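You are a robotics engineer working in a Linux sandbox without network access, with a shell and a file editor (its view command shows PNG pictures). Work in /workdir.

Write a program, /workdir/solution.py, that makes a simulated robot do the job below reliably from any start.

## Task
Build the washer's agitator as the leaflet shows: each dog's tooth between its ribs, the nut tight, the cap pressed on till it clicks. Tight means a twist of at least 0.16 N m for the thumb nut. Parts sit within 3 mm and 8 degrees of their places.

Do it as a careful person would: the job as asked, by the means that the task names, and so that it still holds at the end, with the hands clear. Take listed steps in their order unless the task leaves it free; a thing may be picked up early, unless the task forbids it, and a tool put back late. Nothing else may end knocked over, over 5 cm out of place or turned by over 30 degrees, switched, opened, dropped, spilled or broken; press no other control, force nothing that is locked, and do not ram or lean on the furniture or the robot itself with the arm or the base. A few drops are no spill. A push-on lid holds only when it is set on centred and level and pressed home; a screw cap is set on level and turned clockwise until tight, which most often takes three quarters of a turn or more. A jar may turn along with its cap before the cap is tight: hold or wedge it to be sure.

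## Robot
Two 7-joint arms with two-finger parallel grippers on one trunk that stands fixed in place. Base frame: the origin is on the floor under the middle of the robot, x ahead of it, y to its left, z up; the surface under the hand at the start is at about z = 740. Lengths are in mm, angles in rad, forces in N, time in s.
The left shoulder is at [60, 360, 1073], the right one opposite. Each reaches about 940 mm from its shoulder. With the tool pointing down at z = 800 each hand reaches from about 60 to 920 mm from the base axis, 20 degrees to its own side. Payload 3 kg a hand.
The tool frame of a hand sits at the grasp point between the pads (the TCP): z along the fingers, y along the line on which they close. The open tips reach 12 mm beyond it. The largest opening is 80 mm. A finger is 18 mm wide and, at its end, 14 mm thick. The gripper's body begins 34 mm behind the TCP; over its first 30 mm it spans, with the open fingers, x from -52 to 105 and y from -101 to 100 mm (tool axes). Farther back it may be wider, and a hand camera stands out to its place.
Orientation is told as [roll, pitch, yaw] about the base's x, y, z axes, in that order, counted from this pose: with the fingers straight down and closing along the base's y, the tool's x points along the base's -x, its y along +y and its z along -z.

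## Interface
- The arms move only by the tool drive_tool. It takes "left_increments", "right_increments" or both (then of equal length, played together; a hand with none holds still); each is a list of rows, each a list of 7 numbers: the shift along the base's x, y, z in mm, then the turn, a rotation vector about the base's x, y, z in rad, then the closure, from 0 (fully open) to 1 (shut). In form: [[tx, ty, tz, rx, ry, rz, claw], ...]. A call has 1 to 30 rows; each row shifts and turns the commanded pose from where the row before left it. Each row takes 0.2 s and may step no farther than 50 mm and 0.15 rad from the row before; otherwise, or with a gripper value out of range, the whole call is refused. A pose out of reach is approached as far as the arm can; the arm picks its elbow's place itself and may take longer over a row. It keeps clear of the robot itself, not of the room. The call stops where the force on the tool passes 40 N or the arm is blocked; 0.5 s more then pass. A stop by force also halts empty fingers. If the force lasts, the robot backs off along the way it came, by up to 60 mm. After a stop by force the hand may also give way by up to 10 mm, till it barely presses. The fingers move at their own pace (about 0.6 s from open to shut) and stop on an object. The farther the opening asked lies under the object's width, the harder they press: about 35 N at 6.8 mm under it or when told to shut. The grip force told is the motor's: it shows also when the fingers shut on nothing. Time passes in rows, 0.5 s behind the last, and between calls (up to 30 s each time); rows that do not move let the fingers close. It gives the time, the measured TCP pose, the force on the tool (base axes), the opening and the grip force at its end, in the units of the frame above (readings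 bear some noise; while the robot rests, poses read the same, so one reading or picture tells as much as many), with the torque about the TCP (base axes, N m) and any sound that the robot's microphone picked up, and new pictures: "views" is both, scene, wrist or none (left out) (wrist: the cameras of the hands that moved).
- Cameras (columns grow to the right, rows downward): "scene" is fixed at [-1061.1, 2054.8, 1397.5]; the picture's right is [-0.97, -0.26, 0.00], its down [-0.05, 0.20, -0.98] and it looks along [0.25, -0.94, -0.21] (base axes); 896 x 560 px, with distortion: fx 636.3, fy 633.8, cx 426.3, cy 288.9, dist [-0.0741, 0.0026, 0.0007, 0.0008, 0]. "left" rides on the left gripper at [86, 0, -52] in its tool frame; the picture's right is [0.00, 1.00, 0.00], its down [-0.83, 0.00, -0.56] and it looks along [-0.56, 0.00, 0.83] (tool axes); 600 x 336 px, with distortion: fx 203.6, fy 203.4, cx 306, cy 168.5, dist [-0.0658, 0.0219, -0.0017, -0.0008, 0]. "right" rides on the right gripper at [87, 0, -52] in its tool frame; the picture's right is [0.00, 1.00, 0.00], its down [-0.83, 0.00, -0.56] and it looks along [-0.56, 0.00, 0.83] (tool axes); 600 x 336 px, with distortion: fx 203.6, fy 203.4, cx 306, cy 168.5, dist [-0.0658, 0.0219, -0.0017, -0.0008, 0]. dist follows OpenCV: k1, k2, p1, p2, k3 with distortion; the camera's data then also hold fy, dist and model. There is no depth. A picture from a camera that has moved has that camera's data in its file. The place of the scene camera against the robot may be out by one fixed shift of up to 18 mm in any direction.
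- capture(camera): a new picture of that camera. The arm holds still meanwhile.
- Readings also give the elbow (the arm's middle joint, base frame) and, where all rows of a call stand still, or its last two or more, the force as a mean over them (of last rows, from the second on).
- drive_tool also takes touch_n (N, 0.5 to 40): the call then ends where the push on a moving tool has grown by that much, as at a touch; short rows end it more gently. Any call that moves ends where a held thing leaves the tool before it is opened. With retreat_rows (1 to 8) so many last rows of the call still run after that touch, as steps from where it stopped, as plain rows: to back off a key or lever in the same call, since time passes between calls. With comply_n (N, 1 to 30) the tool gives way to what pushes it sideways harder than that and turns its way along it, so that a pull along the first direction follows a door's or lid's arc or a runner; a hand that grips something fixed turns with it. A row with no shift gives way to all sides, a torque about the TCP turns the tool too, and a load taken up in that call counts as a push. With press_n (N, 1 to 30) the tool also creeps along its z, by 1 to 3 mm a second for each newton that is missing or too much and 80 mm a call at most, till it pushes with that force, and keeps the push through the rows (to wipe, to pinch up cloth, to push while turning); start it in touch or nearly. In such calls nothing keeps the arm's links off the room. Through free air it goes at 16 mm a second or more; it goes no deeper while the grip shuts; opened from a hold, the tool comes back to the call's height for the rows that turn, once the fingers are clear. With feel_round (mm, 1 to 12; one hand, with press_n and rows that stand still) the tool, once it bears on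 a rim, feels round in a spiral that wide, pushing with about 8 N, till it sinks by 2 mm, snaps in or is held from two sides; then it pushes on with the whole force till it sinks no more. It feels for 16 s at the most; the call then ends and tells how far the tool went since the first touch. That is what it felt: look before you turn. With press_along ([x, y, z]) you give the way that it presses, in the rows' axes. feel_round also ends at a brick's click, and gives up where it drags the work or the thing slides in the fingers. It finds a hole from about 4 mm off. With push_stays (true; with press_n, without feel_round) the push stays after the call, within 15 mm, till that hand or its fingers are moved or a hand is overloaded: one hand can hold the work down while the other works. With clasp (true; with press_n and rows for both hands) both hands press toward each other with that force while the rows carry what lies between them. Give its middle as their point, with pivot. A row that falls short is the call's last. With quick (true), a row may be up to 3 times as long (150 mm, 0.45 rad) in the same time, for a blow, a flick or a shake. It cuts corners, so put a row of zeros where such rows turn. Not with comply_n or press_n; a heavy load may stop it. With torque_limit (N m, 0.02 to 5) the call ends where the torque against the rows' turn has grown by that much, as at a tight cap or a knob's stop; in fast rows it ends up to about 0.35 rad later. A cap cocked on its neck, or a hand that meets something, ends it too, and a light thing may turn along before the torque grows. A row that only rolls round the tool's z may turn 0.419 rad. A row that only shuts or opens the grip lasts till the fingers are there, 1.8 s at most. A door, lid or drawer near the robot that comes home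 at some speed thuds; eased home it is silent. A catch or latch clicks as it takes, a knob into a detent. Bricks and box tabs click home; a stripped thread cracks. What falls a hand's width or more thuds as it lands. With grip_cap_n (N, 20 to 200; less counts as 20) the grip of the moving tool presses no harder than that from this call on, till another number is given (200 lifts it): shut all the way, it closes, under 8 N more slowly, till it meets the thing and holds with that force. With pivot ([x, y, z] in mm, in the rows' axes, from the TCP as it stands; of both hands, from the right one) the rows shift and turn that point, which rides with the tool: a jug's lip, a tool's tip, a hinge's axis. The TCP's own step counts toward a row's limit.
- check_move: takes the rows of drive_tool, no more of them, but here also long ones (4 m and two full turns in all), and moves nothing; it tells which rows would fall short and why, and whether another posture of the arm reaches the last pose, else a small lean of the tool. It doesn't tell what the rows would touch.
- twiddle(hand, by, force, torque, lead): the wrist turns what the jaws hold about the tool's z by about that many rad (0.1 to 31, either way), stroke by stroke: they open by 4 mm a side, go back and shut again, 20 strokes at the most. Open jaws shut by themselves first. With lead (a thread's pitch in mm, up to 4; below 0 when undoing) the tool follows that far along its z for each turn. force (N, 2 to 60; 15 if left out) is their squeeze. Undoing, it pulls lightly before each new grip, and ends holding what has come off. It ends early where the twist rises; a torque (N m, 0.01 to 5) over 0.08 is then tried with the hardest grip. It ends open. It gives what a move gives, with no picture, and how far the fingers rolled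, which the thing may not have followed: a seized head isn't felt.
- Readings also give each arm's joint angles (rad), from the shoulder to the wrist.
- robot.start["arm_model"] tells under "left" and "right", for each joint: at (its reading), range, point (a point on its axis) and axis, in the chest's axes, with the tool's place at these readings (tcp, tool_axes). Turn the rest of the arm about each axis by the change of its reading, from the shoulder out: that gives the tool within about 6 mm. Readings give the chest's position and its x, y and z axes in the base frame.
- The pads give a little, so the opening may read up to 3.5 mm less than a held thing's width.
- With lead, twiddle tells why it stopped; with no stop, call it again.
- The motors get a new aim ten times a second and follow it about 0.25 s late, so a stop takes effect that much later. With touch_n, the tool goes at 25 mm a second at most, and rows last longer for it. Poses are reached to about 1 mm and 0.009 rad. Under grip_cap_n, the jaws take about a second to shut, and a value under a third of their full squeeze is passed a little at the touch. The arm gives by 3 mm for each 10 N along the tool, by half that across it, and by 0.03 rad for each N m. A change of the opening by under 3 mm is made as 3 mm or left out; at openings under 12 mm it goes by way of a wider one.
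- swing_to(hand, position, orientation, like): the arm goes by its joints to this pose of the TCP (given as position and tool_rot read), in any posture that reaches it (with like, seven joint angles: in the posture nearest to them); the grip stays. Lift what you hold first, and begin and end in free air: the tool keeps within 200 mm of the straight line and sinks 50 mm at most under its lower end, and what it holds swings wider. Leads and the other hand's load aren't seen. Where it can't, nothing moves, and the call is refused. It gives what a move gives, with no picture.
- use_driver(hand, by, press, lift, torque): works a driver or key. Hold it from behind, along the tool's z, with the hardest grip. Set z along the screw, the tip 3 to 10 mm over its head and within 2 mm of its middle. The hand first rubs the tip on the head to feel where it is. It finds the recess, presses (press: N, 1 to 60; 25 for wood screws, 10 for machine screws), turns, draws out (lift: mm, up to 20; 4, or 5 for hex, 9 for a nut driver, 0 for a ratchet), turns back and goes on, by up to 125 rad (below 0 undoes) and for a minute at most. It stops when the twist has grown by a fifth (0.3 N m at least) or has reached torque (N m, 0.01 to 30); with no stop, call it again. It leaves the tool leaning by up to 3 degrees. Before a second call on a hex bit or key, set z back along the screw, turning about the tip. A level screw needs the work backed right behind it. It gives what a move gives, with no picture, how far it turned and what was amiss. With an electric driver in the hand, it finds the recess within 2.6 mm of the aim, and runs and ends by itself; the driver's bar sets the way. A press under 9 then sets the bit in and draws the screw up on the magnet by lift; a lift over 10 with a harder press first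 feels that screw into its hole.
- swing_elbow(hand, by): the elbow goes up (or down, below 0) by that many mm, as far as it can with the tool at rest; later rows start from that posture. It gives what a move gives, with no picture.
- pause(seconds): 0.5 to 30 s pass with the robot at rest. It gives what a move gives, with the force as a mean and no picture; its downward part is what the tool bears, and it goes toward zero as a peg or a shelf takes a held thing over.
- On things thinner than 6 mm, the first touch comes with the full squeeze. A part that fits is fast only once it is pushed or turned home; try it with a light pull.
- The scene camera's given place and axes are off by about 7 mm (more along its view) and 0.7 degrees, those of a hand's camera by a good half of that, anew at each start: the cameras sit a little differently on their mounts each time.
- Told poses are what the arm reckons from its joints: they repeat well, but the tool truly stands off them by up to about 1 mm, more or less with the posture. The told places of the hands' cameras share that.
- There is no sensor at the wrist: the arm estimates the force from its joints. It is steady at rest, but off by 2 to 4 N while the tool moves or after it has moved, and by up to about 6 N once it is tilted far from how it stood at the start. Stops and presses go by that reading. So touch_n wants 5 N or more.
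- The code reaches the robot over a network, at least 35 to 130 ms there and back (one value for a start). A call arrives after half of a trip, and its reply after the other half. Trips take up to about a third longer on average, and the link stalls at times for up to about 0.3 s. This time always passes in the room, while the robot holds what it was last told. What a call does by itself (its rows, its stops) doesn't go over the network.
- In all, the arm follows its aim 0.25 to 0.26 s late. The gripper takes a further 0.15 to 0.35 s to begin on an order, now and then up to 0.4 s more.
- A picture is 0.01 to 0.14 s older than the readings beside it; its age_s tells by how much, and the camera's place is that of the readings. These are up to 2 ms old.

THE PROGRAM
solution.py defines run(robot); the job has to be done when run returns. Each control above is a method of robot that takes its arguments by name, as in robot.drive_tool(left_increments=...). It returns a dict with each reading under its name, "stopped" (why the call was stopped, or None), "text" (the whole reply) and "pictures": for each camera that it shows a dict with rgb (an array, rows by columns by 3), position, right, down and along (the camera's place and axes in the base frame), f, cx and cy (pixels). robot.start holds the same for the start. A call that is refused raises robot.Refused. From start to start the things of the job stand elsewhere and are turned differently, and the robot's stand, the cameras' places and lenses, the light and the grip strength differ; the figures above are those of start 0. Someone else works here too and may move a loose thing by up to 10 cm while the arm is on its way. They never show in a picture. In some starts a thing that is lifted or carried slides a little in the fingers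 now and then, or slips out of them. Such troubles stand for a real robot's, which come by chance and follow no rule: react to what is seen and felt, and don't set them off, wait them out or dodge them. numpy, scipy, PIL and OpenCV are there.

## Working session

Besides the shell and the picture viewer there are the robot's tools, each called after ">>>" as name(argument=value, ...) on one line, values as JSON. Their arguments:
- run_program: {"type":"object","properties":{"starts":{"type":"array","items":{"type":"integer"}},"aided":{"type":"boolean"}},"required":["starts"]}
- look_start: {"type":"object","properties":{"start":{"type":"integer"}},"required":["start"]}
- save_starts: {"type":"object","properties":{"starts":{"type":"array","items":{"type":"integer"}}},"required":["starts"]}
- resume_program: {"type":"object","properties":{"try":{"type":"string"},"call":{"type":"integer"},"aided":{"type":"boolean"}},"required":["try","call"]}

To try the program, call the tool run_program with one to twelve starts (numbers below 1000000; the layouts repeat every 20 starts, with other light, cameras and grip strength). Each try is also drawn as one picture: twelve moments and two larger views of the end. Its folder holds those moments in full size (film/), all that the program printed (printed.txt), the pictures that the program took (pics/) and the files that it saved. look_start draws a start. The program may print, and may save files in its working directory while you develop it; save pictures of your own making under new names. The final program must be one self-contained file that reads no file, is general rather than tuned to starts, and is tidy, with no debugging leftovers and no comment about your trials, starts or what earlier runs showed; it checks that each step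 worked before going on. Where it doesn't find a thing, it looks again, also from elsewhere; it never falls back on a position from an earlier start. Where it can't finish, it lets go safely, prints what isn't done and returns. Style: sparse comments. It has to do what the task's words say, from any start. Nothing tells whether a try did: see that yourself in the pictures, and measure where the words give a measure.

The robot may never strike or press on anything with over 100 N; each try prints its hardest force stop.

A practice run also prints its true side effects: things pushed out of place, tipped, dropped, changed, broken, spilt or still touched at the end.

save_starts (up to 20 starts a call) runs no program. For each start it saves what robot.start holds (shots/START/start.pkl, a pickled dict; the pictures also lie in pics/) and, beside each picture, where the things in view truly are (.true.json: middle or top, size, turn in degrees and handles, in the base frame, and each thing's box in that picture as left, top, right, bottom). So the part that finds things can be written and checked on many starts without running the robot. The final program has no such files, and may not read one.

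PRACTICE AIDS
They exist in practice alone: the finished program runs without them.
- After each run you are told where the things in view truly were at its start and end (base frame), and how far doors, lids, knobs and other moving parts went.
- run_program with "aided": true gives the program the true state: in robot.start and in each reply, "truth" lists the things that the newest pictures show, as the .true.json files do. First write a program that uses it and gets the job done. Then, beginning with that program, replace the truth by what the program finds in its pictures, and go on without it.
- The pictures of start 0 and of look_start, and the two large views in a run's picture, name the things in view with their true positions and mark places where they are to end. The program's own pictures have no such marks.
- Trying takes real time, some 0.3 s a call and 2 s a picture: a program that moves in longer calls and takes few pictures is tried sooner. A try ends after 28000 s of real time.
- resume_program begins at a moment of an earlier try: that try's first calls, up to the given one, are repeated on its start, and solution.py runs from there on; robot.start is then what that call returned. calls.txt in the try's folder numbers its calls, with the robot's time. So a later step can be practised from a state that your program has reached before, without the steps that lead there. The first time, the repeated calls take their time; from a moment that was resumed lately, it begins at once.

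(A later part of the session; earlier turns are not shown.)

View /tmp/a.png

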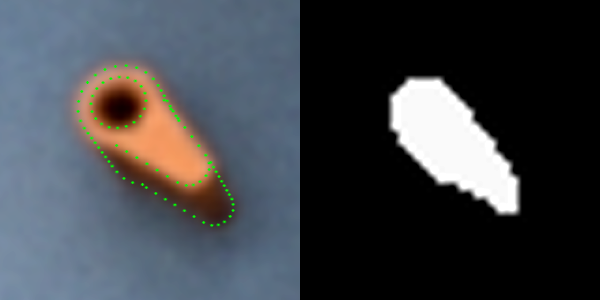

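```bash
cd /workdir/dev; ls -la; cat mk.sh; wc -l p_*.py d_*.py; cat p_kin.py p_shape.py
```

```text
total 372
drwxr-xr-x 5 agent agent  4096 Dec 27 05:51 .
drwxr-xr-x 7 agent agent  4096 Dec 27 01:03 ..
-rw-r--r-- 1 agent agent 55682 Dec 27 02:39 W.pkl
-rw-r--r-- 1 agent agent  1546 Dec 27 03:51 am.py
-rw-r--r-- 1 agent agent  4649 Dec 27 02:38 ba.py
drwxr-xr-x 2 agent agent  4096 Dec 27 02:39 ba_old
-rw-r--r-- 1 agent agent  1223 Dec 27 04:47 cs.py
-rw-r--r-- 1 agent agent  3356 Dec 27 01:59 d_collect.py
-rw-r--r-- 1 agent agent  1562 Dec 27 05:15 d_drop.py
-rw-r--r-- 1 agent agent  3299 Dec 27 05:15 d_wrap.py
-rw-r--r-- 1 agent agent  2532 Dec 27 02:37 dims.py
-rw-r--r-- 1 agent agent  3594 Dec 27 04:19 dry.py
-rw-r--r-- 1 agent agent   379 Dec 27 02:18 ds.py
-rw-r--r-- 1 agent agent  3504 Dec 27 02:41 dv.py
-rw-r--r-- 1 agent agent   868 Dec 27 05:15 e1.py
-rw-r--r-- 1 agent agent   283 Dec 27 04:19 ed.py
-rw-r--r-- 1 agent agent  4816 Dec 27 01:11 fit.py
-rw-r--r-- 1 agent agent  1974 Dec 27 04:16 lg.py
-rw-r--r-- 1 agent agent  2552 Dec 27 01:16 lib1.py
-rw-r--r-- 1 agent agent  1043 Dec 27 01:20 lib2.py
-rwxr-xr-x 1 agent agent   199 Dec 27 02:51 mk.sh
-rwxr-xr-x 1 agent agent   128 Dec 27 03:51 mx.sh
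drwxr-xr-x 2 agent agent  4096 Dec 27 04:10 old
drwxr-xr-x 2 agent agent  4096 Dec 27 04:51 old2
-rw-r--r-- 1 agent agent   938 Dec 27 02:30 p_dims.py
-rw-r--r-- 1 agent agent 10914 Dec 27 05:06 p_hand.py
-rw-r--r-- 1 agent agent 25666 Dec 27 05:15 p_job.py
-rw-r--r-- 1 agent agent  6366 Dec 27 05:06 p_kin.py
-rw-r--r-- 1 agent agent  9158 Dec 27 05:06 p_room.py
-rw-r--r-- 1 agent agent  8823 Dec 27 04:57 p_shape.py
-rw-r--r-- 1 agent agent  9898 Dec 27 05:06 p_shot.py
-rw-r--r-- 1 agent agent  1097 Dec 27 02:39 par.json
-rw-r--r-- 1 agent agent   657 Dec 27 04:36 st.py
-rw-r--r-- 1 agent agent  1056 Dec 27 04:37 st2.py
-rw-r--r-- 1 agent agent   484 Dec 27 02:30 t1.py
-rw-r--r-- 1 agent agent   294 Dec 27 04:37 t10.py
-rw-r--r-- 1 agent agent   735 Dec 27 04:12 t11.py
-rw-r--r-- 1 agent agent   465 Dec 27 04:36 t12.py
-rw-r--r-- 1 agent agent   258 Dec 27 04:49 t13.py
-rw-r--r-- 1 agent agent  1003 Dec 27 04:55 t14.py
-rw-r--r-- 1 agent agent  1012 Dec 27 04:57 t15.py
-rw-r--r-- 1 agent agent   636 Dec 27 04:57 t16.py
-rw-r--r-- 1 agent agent   690 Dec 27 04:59 t17.py
-rw-r--r-- 1 agent agent   655 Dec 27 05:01 t18.py
-rw-r--r-- 1 agent agent  1256 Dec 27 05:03 t19.py
-rw-r--r-- 1 agent agent   663 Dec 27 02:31 t2.py
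-rw-r--r-- 1 agent agent   121 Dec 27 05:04 t20.py
-rw-r--r-- 1 agent agent   351 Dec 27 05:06 t21.py
-rw-r--r-- 1 agent agent   555 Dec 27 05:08 t22.py
-rw-r--r-- 1 agent agent   999 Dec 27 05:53 t23.py
-rw-r--r-- 1 agent agent   402 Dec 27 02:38 t3.py
-rw-r--r-- 1 agent agent   318 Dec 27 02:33 t4.py
-rw-r--r-- 1 agent agent  1622 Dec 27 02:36 t5.py
-rw-r--r-- 1 agent agent   501 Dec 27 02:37 t6.py
-rw-r--r-- 1 agent agent   929 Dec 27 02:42 t7.py
-rw-r--r-- 1 agent agent  2203 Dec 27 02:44 t8.py
-rw-r--r-- 1 agent agent  1662 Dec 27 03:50 t9.py
-rw-r--r-- 1 agent agent  1031 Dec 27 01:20 t_kin.py
-rw-r--r-- 1 agent agent  2297 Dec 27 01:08 vz.py
-rw-r--r-- 1 agent agent   256 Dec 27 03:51 x1.py
-rw-r--r-- 1 agent agent   470 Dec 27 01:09 x_cam.pkl
-rw-r--r-- 1 agent agent  2390 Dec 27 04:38 x_drop.py
-rw-r--r-- 1 agent agent   749 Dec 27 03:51 x_head.py
#!/bin/sh
cd /workdir/dev; cat p_kin.py p_shape.py p_shot.py p_room.py p_hand.py p_job.py "$@" > ../solution.py; python -c "import ast;ast.parse(open('../solution.py').read())"; wc -l ../solution.py
   13 p_dims.py
  209 p_hand.py
  508 p_job.py
  162 p_kin.py
  160 p_room.py
  173 p_shape.py
  179 p_shot.py
   56 d_collect.py
   29 d_drop.py
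   57 d_wrap.py
 1546 total
"""Builds the washer's agitator: thrust ring, cam, four dogs, auger, bearing, thumb nut and cap.

Lengths are in mm and angles in rad. A pose is a pair (point, axes). A station is a pose of the
tool given as (x, y, z, azimuth, tilt): the hand leans by the tilt towards the azimuth.
"""
import functools
import itertools
import math
import re
from dataclasses import dataclass

import cv2
import numpy as np
from scipy.spatial import ConvexHull
from scipy.spatial.transform import Rotation

rad = math.radians
TABLE = 740.0
HOVER = TABLE + 222
STUD_TOP = TABLE + 203
UP = np.array([0.0, 0.0, 1.0])
DOWNWARD = np.diag([-1.0, 1.0, -1.0])
QUARTER = math.pi / 2
STILL = np.zeros(6)
TILTS = (rad(-25), rad(48))
LEANS = np.radians(np.arange(-72, 57, 4))
ELBOW_ROOM = {1: 700, -1: 585}


class Upset(Exception):
    """A step did not go as planned. The clue is where to look for its part."""

    def __init__(self, what, clue=None):
        super().__init__(what)
        self.clue = clue


class NoWay(Upset):
    """An arm cannot get to where it is needed."""


class GiveUp(Exception):
    """The job cannot go on."""


# ---------------------------------------------------------------- geometry

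def turn(v):
    return Rotation.from_rotvec(v).as_matrix()


def turn_of(R):
    return Rotation.from_matrix(R).as_rotvec()


def spin(a):
    return turn(np.multiply.outer(a, UP))


def heading(a):
    return np.array([math.cos(a), math.sin(a), 0.0])


def wrap(a, period=2 * math.pi):
    return (a + period / 2) % period - period / 2


def pose_of(station):
    return station[..., :3], spin(station[..., 3]) @ turn(np.multiply.outer(station[..., 4], [0, 1.0, 0])) @ DOWNWARD


def placed(points, stations):
    """Where points of the tool are at each of the stations."""
    p, R = pose_of(stations)
    return p[:, None] + points @ R.transpose(0, 2, 1)


def raised(station, by):
    return station + [0, 0, by, 0, 0]


def no_lower(station, height):
    return raised(station, max(height - station[2], 0))


def between(stations, reach, angle):
    """Stations at most so far apart along the straight legs of one route, or of a batch of routes."""
    steps = []
    for k in range(stations.shape[-2] - 1):
        a, d = stations[..., k, :], stations[..., k + 1, :] - stations[..., k, :]
        n = max(np.linalg.norm(d[..., :3], axis=-1).max() / reach, np.linalg.norm(d[..., 3:], axis=-1).max() / angle)
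        steps += [a + d * (i + 1) / math.ceil(n) for i in range(math.ceil(n))]
    return steps


class Chain:
    """An arm's kinematics, on batches of joint angles."""

    def __init__(self, model, chest):
        self.at = np.array(model["at"])
        self.low, self.high = np.array(model["range"]).T
        self.points = np.array(model["point"]) + chest
        self.axes = np.array(model["axis"])
        self.axes /= np.linalg.norm(self.axes, axis=1, keepdims=True)
        self.tcp = np.array(model["tcp"]) + chest
        self.tool = Rotation.from_matrix(np.array(model["tool_axes"]).T).as_matrix()
        self.side = int(np.sign(self.points[0, 1]))

    def forward(self, q):
        """The tool's pose, each joint's point, and how each joint moves the tool."""
        R, t = np.tile(np.eye(3), (len(q), 1, 1)), np.zeros((len(q), 3))
        points, axes = [], []
        for i in range(7):
            p, a = R @ self.points[i] + t, R @ self.axes[i]
            Q = turn(a * (q[:, i:i + 1] - self.at[i]))
            R, t = Q @ R, (Q @ (t - p)[..., None])[..., 0] + p
            points.append(p)
            axes.append(a)
        tcp, points, axes = R @ self.tcp + t, np.stack(points, 1), np.stack(axes, 1)
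        return tcp, R @ self.tool, points, np.concatenate([np.cross(axes, tcp[:, None] - points) / 300, axes], 2)

    def inverse(self, q, p, R, rounds, weights=1.0):
        """Least joint motion towards a pose, as the arm does it, and whether that gets there."""
        for _ in range(rounds):
            at, now, _, J = self.forward(q)
            miss = np.c_[(p - at) / 300, turn_of(R @ now.transpose(0, 2, 1))]
            J = J * np.reshape(weights, (-1, 1))
            step = (J @ np.linalg.solve(J.transpose(0, 2, 1) @ J + 1e-4 * np.eye(6), miss[..., None]))[..., 0]
            q = np.clip(q + step / np.maximum(1, abs(step).max(1, keepdims=True) / 0.4), self.low, self.high)
        return q, abs(miss).max(1) < 0.01

    def postures(self, stations):
        """Several postures for each of the stations, and the number of the station that each belongs to."""
        seeds = np.array([[-0.7 * q3, 0.3, q3, 2.0, 0.0, 1.1, q7] for q3 in np.arange(-1.5, 1.6, 0.5) for q7 in (-2.9, -0.8, 1.3)])
        owner = np.repeat(np.arange(len(stations)), len(seeds))
        p, R = pose_of(stations[owner])
        q = np.tile(seeds, (len(stations), 1))
        q[:, 0] -= self.side * np.arctan2(p[:, 1] - self.points[0, 1], p[:, 0] - self.points[0, 0])
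        q, _ = self.inverse(q, p, R, 20, np.array([1, 1, 0.05, 1, 1, 1, 1]))
        q, reached = self.inverse(q, p, R, 5)
        reached &= abs(q[:, [0, 2]]).max(1) < 1.9
        distinct = np.unique(np.c_[owner, np.round(q[:, [2, 6]] * 2)][reached], axis=0, return_index=True)[1]
        return q[reached][distinct], owner[reached][distinct]

    def ease(self, q, room):
        """How far postures keep from joint limits, singular stretches, the trunk and the room (rad, or alike)."""
        p, R, points, J = self.forward(q)
        elbow, wrist = points[:, 3], points[:, 5]
        links = np.stack([p - 150 * R[..., 2], p - 220 * R[..., 2], wrist, (3 * wrist + elbow) / 4, (wrist + elbow) / 2], 1)
        out = self.side * elbow[:, 1]
        return np.min([np.minimum(q - self.low, self.high - q + [0, 0, 0, 0.15, 0, 0, 0]).min(1),
                       0.1 + np.linalg.svd(J, compute_uv=False)[:, -1], q[:, 3] - 0.45,
                       (elbow[:, 2] - 1080) / 250, (out - 100) / 200, (ELBOW_ROOM[self.side] - out) / 150,
                       (room.distance(links).min(1) - 60) / 80], axis=0)

    def follow(self, q, routes, room):
        """The least ease of postures that are driven along their routes."""
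        least = np.full(len(q), np.inf)
        for step in between(routes, 60, 0.3):
            q, reached = self.inverse(q, *pose_of(step), 4)
            least = np.minimum(least, np.where(reached, self.ease(q, room), -1))
        return least


# ---------------------------------------------------------------- shapes

def lathe(*profile, at=(0.0, 0.0)):
    """Corners of a round solid with a convex profile of (radius, height) pairs."""
    sides = 4 * math.ceil(2 * math.sqrt(max(r for r, _ in profile)))
    a = np.arange(sides) * 2 * math.pi / sides
    return np.vstack([np.c_[at[0] + r * np.cos(a), at[1] + r * np.sin(a), np.full(sides, z)] for r, z in profile])


def rod(radius, foot, top, at=(0.0, 0.0)):
    return lathe((radius, foot), (radius, top), at=at)


def bore(radius, *heights):
    return [lathe((radius, z)) for z in heights]


def box(low, high):
    return np.array(list(itertools.product(*zip(low, high))), float)


def plate(profile, half):
    """Corners of a solid with a profile of (x, z) pairs, so far to either side of y = 0."""
    return np.array([(x, y, z) for x, z in profile for y in (-half, half)], float)


def fourfold(*solids):
    """Copies of the solids on the four diagonals."""
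    return [solid @ spin((k + 0.5) * QUARTER).T for k in range(4) for solid in solids]


class Shape:
    """A union of convex solids, each given by its corners. Plain ones show no edges; mouths are rims of holes."""

    def __init__(self, solids, plain=(), mouths=()):
        self.solids = [*solids, *plain]
        self.low, self.high = np.vstack(self.solids).min(0), np.vstack(self.solids).max(0)
        self.planes = [np.unique(ConvexHull(corners).equations.round(5), axis=0) for corners in self.solids]
        edges = [[a, b, *[UP if a[2] > 1 else -UP] * 2] for mouth in mouths for a, b in zip(mouth, np.roll(mouth, 1, axis=0))]
        for corners in solids:
            hull = ConvexHull(corners)
            for i, k in np.argwhere(hull.neighbors > np.arange(len(hull.neighbors))[:, None]):
                faces = hull.equations[[i, hull.neighbors[i, k]], :3]
                if faces[0] @ faces[1] < 0.99999:
                    edges.append([*corners[np.delete(hull.simplices[i], k)], *faces])
        a, b, one, other = np.array(edges).transpose(1, 0, 2)
        count = np.ceil(np.linalg.norm(b - a, axis=1) / (1.5 + np.linalg.norm(self.high - self.low) / 60)).astype(int)
        of = np.repeat(np.arange(len(count)), count)
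        self.spans = ((b - a) / count[:, None])[of]
        self.points = a[of] + self.spans * np.concatenate([np.arange(n) + 0.5 for n in count])[:, None]
        self.faces = np.stack([one, other])[:, of]
        bend = (one * other).sum(1)[of]
        self.sharp = (bend < 0.7) | (bend == 1)
        self.middle, self.size = (self.low + self.high) / 2, (self.high - self.low)[:2].min()
        self.reach = np.linalg.norm(self.high - self.middle)

    def skin(self, scale, count=40):
        """Points along the sharp edges, drawn in or out from the middle."""
        lengths = np.cumsum(np.linalg.norm(self.spans, axis=1) * self.sharp)
        picked = np.searchsorted(lengths, (np.arange(count) + 0.5) / count * lengths[-1])
        return self.middle + (self.points[picked] - self.middle) * scale

    def distance(self, points):
        outside = np.linalg.norm(points - np.clip(points, self.low, self.high), axis=-1)
        near = outside < 100
        close = np.c_[points[near], np.ones(near.sum())].astype(np.float32)
        outside[near] = np.min([(planes.astype(np.float32) @ close.T).max(0) for planes in self.planes], axis=0)
        return outside

    def hides(self, points, eye, margin):
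        """Which of the points lie behind or in the solids, as seen from the eye."""
        hidden = np.zeros(len(points), bool)
        for planes in self.planes:
            here = points @ planes[:, :3].T + planes[:, 3] - margin
            slope = planes[:, :3] @ eye + planes[:, 3] - margin - here + 1e-9
            cross = -here / slope
            hidden |= np.where(slope < 0, cross, 0).max(1).clip(0) < np.where(slope > 0, cross, 1).min(1).clip(None, 1)
        return hidden

    def outline(self, eye):
        """Points of the edges that show from the eye, and the piece of edge that each stands for."""
        front = ((eye - self.points) * self.faces).sum(2) > 0
        shown = np.flatnonzero((front[0] != front[1]) | (front[0] & self.sharp))
        shown = shown[~self.hides(self.points[shown], eye, -0.2)]
        return self.points[shown], self.spans[shown]


@dataclass(eq=False)
class Kind:
    """A kind of thing. Its colour is given as ranges of warmth, greenness and brightness beside the table's wood.
    Its body is the one solid that stands for it where only colour counts; it looks wider than that by its bulk."""
    name: str
    shape: Shape
    colour: tuple
    yaws: tuple = (0.0,)
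    count: int = 1
    bulk: float = 1.0
    body: Shape = None
    reversible: bool = False

    def __post_init__(self):
        self.body = self.body or Shape(self.shape.solids[:1])


PALE = ((-0.5, -0.16), (-0.03, 0.06), (-0.9, 1))
QUARTER_TURN = np.arange(12) * QUARTER / 12
TRAY_FLOOR = 4.0
TRAY = Kind("tray", Shape([np.vstack([rod(14, 0, 10, (x, y)) for x in (-141, 141) for y in (-111, 111)])]),
            ((-1.05, -0.56), (0, 0.15), (-3, 1)), np.arange(16) * math.pi / 16, 2)
TRAY_RIM = Shape([box((-155, 118, 0), (155, 125, 12)) * [1, side, 1] for side in (-1, 1)]
                 + [box((148, -125, 0), (155, 125, 12)) * [side, 1, 1] for side in (-1, 1)])
LEAFLET = Kind("leaflet", Shape([plate([(0, 3), (3, 1), (154, 265), (151, 267)], 211)], [plate([(10, 0), (193, 0), (154, 260)], 190)]),
               PALE, np.arange(-5, 6) * 0.12)
BASE = Kind("base", Shape([lathe((100, 0), (100, 3.6), (72, 15)), rod(47.8, 20, 75), rod(40.5, 75, 78.8), box((-8, -8, 70), (8, 8, 100)),
                           lathe((7.45, 90), (7.45, 187.3), (6.45, 188.3)), lathe((3.75, 180), (3.75, 202.2), (2.95, 203)),
                           *fourfold(plate([(40, 4), (97, 4), (95.1, 23.9), (60, 63.6), (47, 68.7), (40, 68.7)], 2.4))],
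                          [lathe((72, 15), (50, 31))]), PALE, QUARTER_TURN)
RING = Kind("thrust ring", Shape([rod(24, 0.8, 8.8)], mouths=bore(11.9, 0.8, 8.8)), ((-0.58, -0.2), (-0.06, 0.08), (-3, -0.7)), reversible=True)
CAM = Kind("cam", Shape([rod(41, 0, 5.9), rod(15, 3, 17.8),
                         *fourfold(rod(3, 3, 16.8, (30, 0)), box((23.1, 11, 3), (25, 16.4, 9.5)), box((35, 11, 3), (36.9, 16.4, 9.5)))],
                        mouths=[box((-8.3, -8.3, 17.8), (8.3, 8.3, 17.8))[[0, 2, 6, 4]]]), ((-0.22, 0.35), (0.016, 0.08), (-1.6, 1)), QUARTER_TURN)
TOOTH = np.vstack([plate([(x, 0.5), (x, 17.5)], half) for x, half in ((-2, 5.66), (0, 5.9), (17, 2.8), (18.5, 1.3))])
DOG = Kind("dog", Shape([TOOTH, lathe((5.9, 0), (6.5, 0.6), (6.5, 17.4), (5.9, 18))], mouths=bore(4.3, 0, 18)),
           ((0.25, 2), (-0.8, -0.06), (-3, 1)), np.arange(12) * math.pi / 6, 4, body=Shape([np.vstack([TOOTH, rod(6.5, 0.5, 17.5)])]), reversible=True)
AUGER = Kind("auger", Shape([lathe((48.1, 0), (48.1, 47.8), (23, 70.8)), rod(23, 50, 97.7), rod(25.1, 97.7, 105),
                             lathe((25, 95.2), (27, 97.7), (25, 100.2))], [rod(63, 8, 38)], bore(7.8, 105) + bore(45.5, 0)), PALE, bulk=1.3)
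BEARING = Kind("bearing", Shape([rod(16, 0.7, 7.9)], mouths=bore(8.2, 0.7, 7.9)), ((-0.3, 1.2), (0.05, 0.3), (-3, 1)), reversible=True)
NUT = Kind("thumb nut", Shape([rod(15.45, 0.7, 14.9)], mouths=bore(4.25, 0.7, 14.9)), ((-0.58, -0.2), (-0.06, 0.08), (-3, -0.2)), reversible=True)
CAP = Kind("cap", Shape([lathe((28.65, 0), (28.65, 37.9), (27.6, 40), (13, 45.2), (0, 46))], mouths=bore(25.6, 0)), ((-2, -0.55), (0.22, 0.8), (-3, 1)))
KINDS = (TRAY, BASE, LEAFLET, AUGER, CAM, CAP, RING, NUT, BEARING, DOG)


class Thing:
    """A thing at a pose; its origin is the middle of its underside. Its riders move along with it."""

    def __init__(self, kind, p, R):
        self.kind, self.shape, self.p, self.R = kind, kind.shape, np.array(p, float), R
        self.riders = []

    @property
    def yaw(self):
        return math.atan2(self.R[1, 0], self.R[0, 0])

    @property
    def parts(self):
        return [self] + [part for rider in self.riders for part in rider.parts]

    @property
    def corners(self):
        return self.world(np.vstack(self.shape.solids))

    def local(self, points):
        return (points - self.p) @ self.R

    def world(self, points):
        return points @ self.R.T + self.p

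    def put(self, p, R):
        origin, change = self.p, R @ self.R.T
        for part in self.parts:
            part.p, part.R = p + change @ (part.p - origin), turn(turn_of(change @ part.R))
        return self

    def copy(self):
        twin = Thing(self.kind, self.p, self.R)
        twin.riders = [rider.copy() for rider in self.riders]
        return twin

    def relative(self, p, R):
        """This thing in the frame of a pose."""
        return Thing(self.kind, (self.p - p) @ R, R.T @ self.R)
```

```bash
cd /workdir/dev; cat p_shot.py p_room.py
```

```text
# ---------------------------------------------------------------- seeing

def sample(image, pixels):
    return cv2.remap(image, pixels.astype(np.float32), None, cv2.INTER_CUBIC, borderMode=cv2.BORDER_REPLICATE)


def finger_boxes(gap):
    """Boxes around the fingers, in the tool's frame."""
    half = [((-9, 0, -5), (9, 14.5, 11)), ((-9, 0, -13), (9, 20.5, -5)), ((-9, 9, -36), (9, 27, -13))]
    return [(box(*corners) + [0, gap / 2, 0]) * [1, side, 1] for corners in half for side in (-1, 1)]


class Camera:
    """What is learnt about a hand's camera: its shift and turn on the mount, and how it renders the table's wood."""

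    def __init__(self):
        self.mount = np.zeros(6)
        self.doubt = 7.0
        self.wood = None


class Shot:
    """A picture from a hand's camera."""

    def __init__(self, picture, camera, tool, gap):
        self.picture, self.camera, self.tool = picture, camera, tool
        axes = np.c_[picture["right"], picture["down"], picture["along"]]
        self.told = np.array(picture["position"]), turn(turn_of(axes))
        self.fingers = Shape(finger_boxes(gap))
        rgb = cv2.GaussianBlur(picture["rgb"].astype(np.float32), (0, 0), 0.6)
        self.bands = rgb @ np.float32([[0.3, 0.7, -0.4], [0.3, -0.7, -0.4], [0.3, 0.0, 0.8]])
        self.tint = np.log(cv2.GaussianBlur(rgb, (0, 0), 0.6) + 8) @ np.float32([[1, -0.65, 1 / 3], [0, 1, 1 / 3], [-1, -0.35, 1 / 3]])
        if camera.wood is None:
            camera.wood = self.wood()

    def wood(self):
        """The tint of the table, which is the warmest large surface."""
        spots = np.stack(np.meshgrid(np.arange(350, 700, 10), np.arange(-450, 450, 10), TABLE), -1).reshape(-1, 3)
        tints = sample(self.tint, self.project(spots[self.sees(spots)])[None])[0]
        return np.median(tints[abs(tints[:, 0] - np.percentile(tints[:, 0], 85)) < 0.15], axis=0)

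    @property
    def pose(self):
        p, R = self.told
        return p + R @ self.camera.mount[:3], R @ turn(self.camera.mount[3:])

    def project(self, points):
        p, R = self.pose
        local = (points - p) @ R
        x, y = np.moveaxis(np.clip(local[..., :2] / np.maximum(local[..., 2:], 1), -2.2, 2.2), -1, 0)
        k1, k2, p1, p2, k3 = self.picture["dist"]
        r2 = x * x + y * y
        scale = 1 + r2 * (k1 + r2 * (k2 + r2 * k3))
        return np.stack([self.picture["f"] * (x * scale + 2 * p1 * x * y + p2 * (r2 + 2 * x * x)) + self.picture["cx"],
                         self.picture["fy"] * (y * scale + 2 * p2 * x * y + p1 * (r2 + 2 * y * y)) + self.picture["cy"]], -1)

    def sees(self, points, others=()):
        """Which of the points are in the picture and hidden neither by the fingers nor by the other things."""
        eye, (p, R) = self.pose[0], self.tool
        pixels = self.project(points)
        seen = ((pixels > 3) & (pixels < np.array(self.tint.shape[1::-1]) - 4)).all(1)
        seen[seen] = ~self.fingers.hides((points[seen] - p) @ R, (eye - p) @ R, 0.5 + self.camera.doubt / 2)
        for other in others:
            if other.kind is not TRAY:
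                seen[seen] = ~other.shape.hides(other.local(points[seen]), other.local(eye), 0.6)
        return seen

    def outline(self, thing, others=()):
        """The points of a thing's edges that show, their normals in the picture and their lengths in pixels."""
        around = {part for other in [thing, *others] for part in other.parts}
        pieces = []
        for part in thing.parts:
            points, spans = part.shape.outline(part.local(self.pose[0]))
            points, spans = part.world(points), spans @ part.R.T
            pieces.append(np.stack([points, spans])[:, self.sees(points, around - {part})])
        points, spans = np.concatenate(pieces, 1)
        along = self.project(points + spans / 2) - self.project(points - spans / 2)
        lengths = np.linalg.norm(along, axis=1) + 1e-9
        return points, along[:, ::-1] * [-1, 1] / lengths[:, None], lengths

    def edges(self, points, normals, reach):
        """How many pixels along each normal the clearest edge lies, and how clear it is (0 to 1)."""
        if not len(points):
            return np.zeros((2, 0))
        steps = np.arange(-reach - 1, reach + 1.1, 0.5)
        lines = self.project(points)[:, None] + normals[:, None] * steps[:, None]
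        profile = np.mean([sample(self.bands, lines + k * normals[:, None, ::-1] * [-1, 1]) for k in (-1, 0, 1)], axis=0)
        slope = np.linalg.norm(profile[:, 2:] - profile[:, :-2], axis=2) / np.sqrt(profile[..., :1].mean(1) + 10)
        left, middle, right = slope[:, :-2], slope[:, 1:-1], slope[:, 2:]
        merit = np.where((middle >= left) & (middle >= right), middle * np.exp(-(steps[2:-2] / reach) ** 2), 0)
        best = np.arange(len(points)), merit.argmax(1)
        offsets = steps[2:-2][best[1]] + 0.25 * ((left - right) / np.minimum(left - 2 * middle + right, -1e-6))[best].clip(-1, 1)
        return offsets, np.where(merit[best] > 0, np.clip((middle[best] - 0.15) / 0.5, 0, 1), 0)

    def match(self, thing, others=()):
        """The share of a thing's outline that lies on edges in the picture."""
        points, normals, lengths = self.outline(thing, others)
        offsets, clarity = self.edges(points, normals, 1.5)
        return (lengths * clarity * np.exp(-offsets ** 2)).sum() / (lengths.sum() + 5)

    def cover(self, shape, p, R):
        """The pixels that a shape covers at a pose."""
        cover = np.zeros(self.tint.shape[:2], np.uint8)
        for corners in shape.solids:
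            cv2.fillConvexPoly(cover, cv2.convexHull((16 * self.project(corners @ R.T + p)).astype(np.int32)), 1, shift=4)
        return cover.view(bool)

    def likeness(self, kind):
        """A picture that is 1 where the colour is the kind's, 0 where it is not, and 0.5 over the fingers and the margin."""
        low, high = np.array(kind.colour).T + self.camera.wood
        like = ((self.tint > low) & (self.tint < high)).all(2).astype(np.float32)
        like[self.cover(self.fingers, *self.tool)] = like[[0, -1]] = like[:, [0, -1]] = 0.5
        return like

    def evidence(self, kind, things):
        """A picture that is above 0 where the kind's colour shows and none of the things accounts for it."""
        like = self.likeness(kind) - 0.5
        evidence = like.copy()
        for part in (part for thing in things if thing.kind is not TRAY for part in thing.parts):
            cover = self.cover(part.shape, part.p, part.R)
            evidence[cover] = 0 if like[cover].sum() > -0.1 * cover.sum() else np.maximum(evidence[cover], -0.1)
        return evidence

    def read(self, image, points):
        u, v = np.moveaxis(self.project(points).round().astype(int), -1, 0)
        return image[v.clip(0, image.shape[0] - 1), u.clip(0, image.shape[1] - 1)]

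    def shows(self, thing, others=(), least=0.55):
        """Whether the thing is there by its edges and colour; None where too little of it is in view."""
        skin = thing.world(thing.kind.body.skin(0.8))
        skin = skin[self.sees(skin, {part for other in others for part in other.parts} - set(thing.parts))]
        if len(skin) < 12:
            return None
        return bool(self.match(thing, others) > least and self.read(self.likeness(thing.kind), skin).mean() > 0.4)


def fit(shots, things, leeway, reaches, others=(), axes=np.eye(3), calibrate=False):
    """Moves the things, within their leeway along and about the axes, till their edges lie on those in the shots."""
    camera = shots[0].camera
    spread = np.r_[np.resize(leeway, 6 * len(things)), np.repeat([6, 0.008], 3) * calibrate] + 1e-7
    total = np.r_[np.zeros(6 * len(things)), camera.mount * calibrate]
    for reach in reaches:
        slopes, offsets, weights = [], [], []
        for shot, (k, thing) in itertools.product(shots, enumerate(things)):
            points, normals, lengths = shot.outline(thing, [*things, *others])
            offset, clarity = shot.edges(points, normals, reach)
            moved = shot.project(points[:, None] + 0.01 * np.eye(3)) - shot.project(points)[:, None]
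            pull = (moved * normals[:, None]).sum(2) / 0.01
            eye, R = shot.pose
            slope = np.zeros((len(points), len(total)))
            slope[:, 6 * k:6 * k + 6] = np.c_[pull @ axes, np.cross(points - thing.p, pull) @ axes]
            slope[:, -6:] = -np.c_[pull @ R, np.cross(points - eye, pull) @ R]
            slopes.append(slope * spread)
            offsets.append(offset)
            weights.append(clarity * lengths)
        J, offsets, weights = np.vstack(slopes), np.concatenate(offsets), np.concatenate(weights)
        step, scale = np.zeros(len(total)), max(0.4, reach / 5)
        for wider in (4, 2, 1, 1, 1):
            w = weights / (1 + ((offsets - J @ step) / (scale * wider)) ** 2) ** 2 / (2 * scale) ** 2
            step = np.linalg.solve(J.T @ (J * w[:, None]) + np.eye(len(total)), J.T @ (w * offsets) - total / spread)
        total += step * spread
        for thing, move in zip(things, (step * spread).reshape(-1, 6)):
            thing.put(thing.p + axes @ move[:3], turn(axes @ move[3:]) @ thing.R)
        if calibrate:
            camera.mount = total[-6:].copy()


def calibrate(shots, base, trays):
    """Finds how the camera sits on its mount from shots of the base and trays; tells whether all shots agree."""
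    leeway = [20, 20, 1, 0, 0, 0.3]
    fit(shots, [base, *trays], leeway, (12, 10, 8, 6, 4), calibrate=True)
    base.put(base.p, max(spin(base.yaw + wrap(QUARTER_TURN, QUARTER)),
                         key=lambda R: sum(shot.match(base.copy().put(base.p, R)) for shot in shots)))
    for thing in (base, *trays):
        thing.put(np.r_[thing.p[:2], TABLE], thing.R)
    fit(shots, [base, *trays], leeway, (4, 3, 2, 2, 1.5, 1.5), calibrate=True)
    return min(shot.match(base) for shot in shots) > 0.5


# ---------------------------------------------------------------- the things on the table

class Room:
    """The things on the table, as they were last seen."""

    def __init__(self, things=()):
        self.things = list(things)

    def without(self, *things):
        return Room(t for t in self.things if t not in things)

    def all(self, kind):
        return [t for t in self.things if t.kind is kind]

    def missing(self, kind):
        return kind.count - sum(part.kind is kind for thing in self.things for part in thing.parts)

    def floor(self, spots, kind=None):
        """The height of what a part, or a thing of the given kind, would stand on at each of the spots."""
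        height = np.full(spots.shape[:-1], TABLE)
        for tray in self.all(TRAY) if kind not in (TRAY, BASE, LEAFLET) else ():
            height[(abs(tray.local(spots)) < tray.shape.high)[..., :2].all(-1)] = TABLE + TRAY_FLOOR
        return height

    def upright(self, thing):
        return thing.put(np.r_[thing.p[:2], self.floor(thing.p, thing.kind)], spin(thing.yaw))

    def stand(self, shot, thing, reaches):
        """Fits a thing that stands upright; tells whether the shot shows it there."""
        fit([shot], [self.upright(thing)], [20, 20, shot.camera.doubt, 0, 0, 0.4 * (len(thing.kind.yaws) > 1)], reaches, self.things)
        return shot.shows(thing, self.things)

    def confirm(self, shot, thing):
        """Whether a known thing is still about where it was (None: out of view); if so its pose is renewed."""
        twin = thing.copy()
        seen = self.without(thing).stand(shot, twin, (5, 3, 2, 1.5, 1.5))
        if seen:
            thing.put(twin.p, twin.R)
        return seen

    def search(self, shot, model):
        """The things like the model that the shot shows where nothing is known to be, the clearest first."""
        kind, shape = model.kind, model.kind.body
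        like, step = shot.likeness(kind), min(shape.size / 6, 15)
        ahead = np.arange(650, 1050, step) if kind is LEAFLET else np.arange(260, 900, step)
        spots = np.stack(np.meshgrid(ahead, np.arange(-620, 620, step), 0.0), -1).reshape(-1, 3)
        spots[:, 2] = self.floor(spots, kind) + shape.middle[2]
        if kind is not LEAFLET:
            spots = spots[shot.read(like, spots[:, None] + shape.skin(0.7, 6) - shape.middle).mean(1) > 0.55]
            spots = spots[shot.sees(spots, [part for thing in self.things for part in thing.parts])]
        inner, outer = (np.vstack([shape.skin(s * kind.bulk, 29) for s in scales]) - shape.middle for scales in ((0.7, 0.9), (1.12, 1.3)))
        scores = np.array([shot.read(like, spots[:, None] + inner @ R.T).mean(1) - 0.7 * shot.read(like, spots[:, None] + outer @ R.T).mean(1)
                           for R in spin(np.array(kind.yaws))])
        found = []
        for _ in range(4 + kind.count):
            if not (scores > 0.25).any():
                break
            near = np.linalg.norm(spots - spots[scores.max(0).argmax()], axis=1) < shape.size * 0.7
            tries = []
            for yaw, score in zip(kind.yaws, scores[:, near]):
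                if score.max() > scores.max() - 0.25:
                    tries.append(model.copy().put(spots[near][score.argmax()] - spin(yaw) @ shape.middle, spin(yaw)))
                    self.stand(shot, tries[-1], (8, 5, 3) if shape.size > 50 else (5, 3, 2))
            scores[:, near] = 0
            best = max(tries, key=lambda thing: shot.match(thing, self.things))
            if self.stand(shot, best, (3, 2, 1.5, 1.5)):
                found.append(best)
        found.sort(key=lambda thing: -shot.match(thing, self.things))
        return [t for k, t in enumerate(found) if all(np.linalg.norm(t.p - other.p) > 0.9 * shape.size for other in found[:k])]

    def update(self, shot, kinds):
        """Looks for things of these kinds, known or not, and gives those that the shot shows."""
        shown = []
        for kind in kinds:
            seen = {thing: self.confirm(shot, thing) for thing in self.all(kind)}
            shown += [thing for thing in seen if seen[thing]]
            gone = [thing for thing in seen if not seen[thing]]
            unknown = self.missing(kind)
            if not unknown and False not in seen.values():
                continue
            model = gone[0] if gone else Thing(kind, np.zeros(3), np.eye(3))
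            for k, new in enumerate(self.without(*gone).search(shot, model)[:unknown + len(gone)]):
                if k < unknown:
                    self.things.append(new)
                    shown.append(new)
                else:
                    old = min(gone, key=lambda thing: np.linalg.norm(thing.p - new.p) + 200 * (seen[thing] is None))
                    gone.remove(old)
                    shown.append(old.put(new.p, spin(old.yaw + wrap(new.yaw - old.yaw, QUARTER) if kind is BASE else new.yaw)))
        return [self.upright(thing) for thing in shown]

    def hints(self, shots, kind, around, reach):
        """Where round a point the shots show patches of the kind's colour and size, the strongest first."""
        size = kind.shape.reach
        step = max(size / 8, reach / 60)
        across = np.arange(-reach, reach, step)
        heights = np.arange(max(TABLE + 4, around[2] - reach), min(STUD_TOP + 30, around[2] + reach), step)
        spots = np.stack(np.meshgrid(around[0] + across, around[1] + across, heights), -1).reshape(-1, 3)
        scores = np.zeros(len(spots))
        for shot in shots:
            like = np.float32(shot.evidence(kind, self.things) > 0)
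            blur = size * shot.picture["f"] / np.linalg.norm(shot.pose[0] - around) / 3
            scores += shot.read(cv2.GaussianBlur(like, (0, 0), blur) - cv2.GaussianBlur(like, (0, 0), 2.5 * blur), spots).clip(0) / len(shots)
        spots, scores = spots[scores > 0.17], scores[scores > 0.17]
        gap = self.distance(spots)
        scores *= (gap > 0) & (np.minimum(gap, spots[:, 2] - TABLE) < 0.8 * size)
        hints = []
        while len(hints) < 3 and scores.any():
            hints.append(spots[scores.argmax()])
            scores[np.linalg.norm(spots - hints[-1], axis=1) < 15 + size] = 0
        return hints

    def locate(self, shots, kind, spot):
        """The part that the shots show at about a spot, in whatever pose it lies, or None."""
        shape, evidence = kind.shape, [shot.evidence(kind, self.things) for shot in shots]
        area = sum(shot.cover(shape, spot, np.eye(3)).sum() for shot in shots) + 1

        def filled(part):
            return sum(seen[shot.cover(shape, part.p, part.R)].sum() for shot, seen in zip(shots, evidence)) / area

        def merit(part):
            edges = sum(shot.outline(part, self.things)[2].sum() * (shot.match(part, self.things) - 0.4) for shot in shots)
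            return edges / math.sqrt(30 * area * len(shots)) + filled(part) / 2 - max(TABLE - part.corners[:, 2].min(), 0) / 30

        leans = [turn(rad(lean) * heading(rad(a))) for lean in range(0, 91 if kind.reversible else 181, 30)
                 for a in range(0, 360, 30 if lean % 180 else 360)]
        tries = [Thing(kind, spot - R @ kind.body.middle, R) for lean in leans for R in lean @ spin(np.array(kind.yaws[::3 if kind is CAM else 1]))]
        for step, keep in ((0.25, 64), (0.2, 64), (0.15, 64), (0.1, 48), (0.06, 36), (0.04, 24)):
            shifts = step * shape.reach * np.vstack([np.zeros(3), np.eye(3), -np.eye(3)])
            tries = [max((Thing(kind, part.p + shift, part.R) for shift in shifts), key=filled) for part in sorted(tries, key=filled)[-keep:]]
        for reaches, keep in (((shape.reach / 6 + 2, shape.reach / 10 + 2, 3, 2), 8), ((4, 3, 2, 2, 1.5, 1.5), 1)):
            for part in tries:
                fit(shots, [part], np.repeat([20, 0.5], 3), reaches, self.things)
            tries = sorted(tries, key=merit)[-keep:]
        if sum(bool(shot.shows(tries[0], self.things, 0.47)) for shot in shots) >= 2:
            return tries[0]

    def place_leaflet(self, shots):
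        known = self.all(LEAFLET)
        self.things = self.without(*known).things
        model = Thing(LEAFLET, np.zeros(3), np.eye(3))
        found = known + [leaflet for shot in shots for leaflet in self.search(shot, model)[:1]]
        for leaflet in found:
            fit(shots, [leaflet], [20, 20, 1, 0, 0, 0.1], (8, 5, 3, 2), self.things)
        self.things += sorted(found, key=lambda leaflet: sum(shot.match(leaflet, self.things) for shot in shots))[-1:]

    def distance(self, points):
        least = np.full(points.shape[:-1], 500.0)
        for part in (part for thing in self.things for part in thing.parts):
            least = np.minimum(least, (TRAY_RIM if part.kind is TRAY else part.shape).distance(part.local(points)))
        return least

    def clearance(self, routes, points):
        """The least distance that points of the tool keep from everything, along each of the routes."""
        least = np.full(len(routes), 500.0)
        for step in [routes[:, 0]] + between(routes, 30, 0.3):
            least = np.minimum(least, self.distance(placed(points, step)).min(1))
        return least
```

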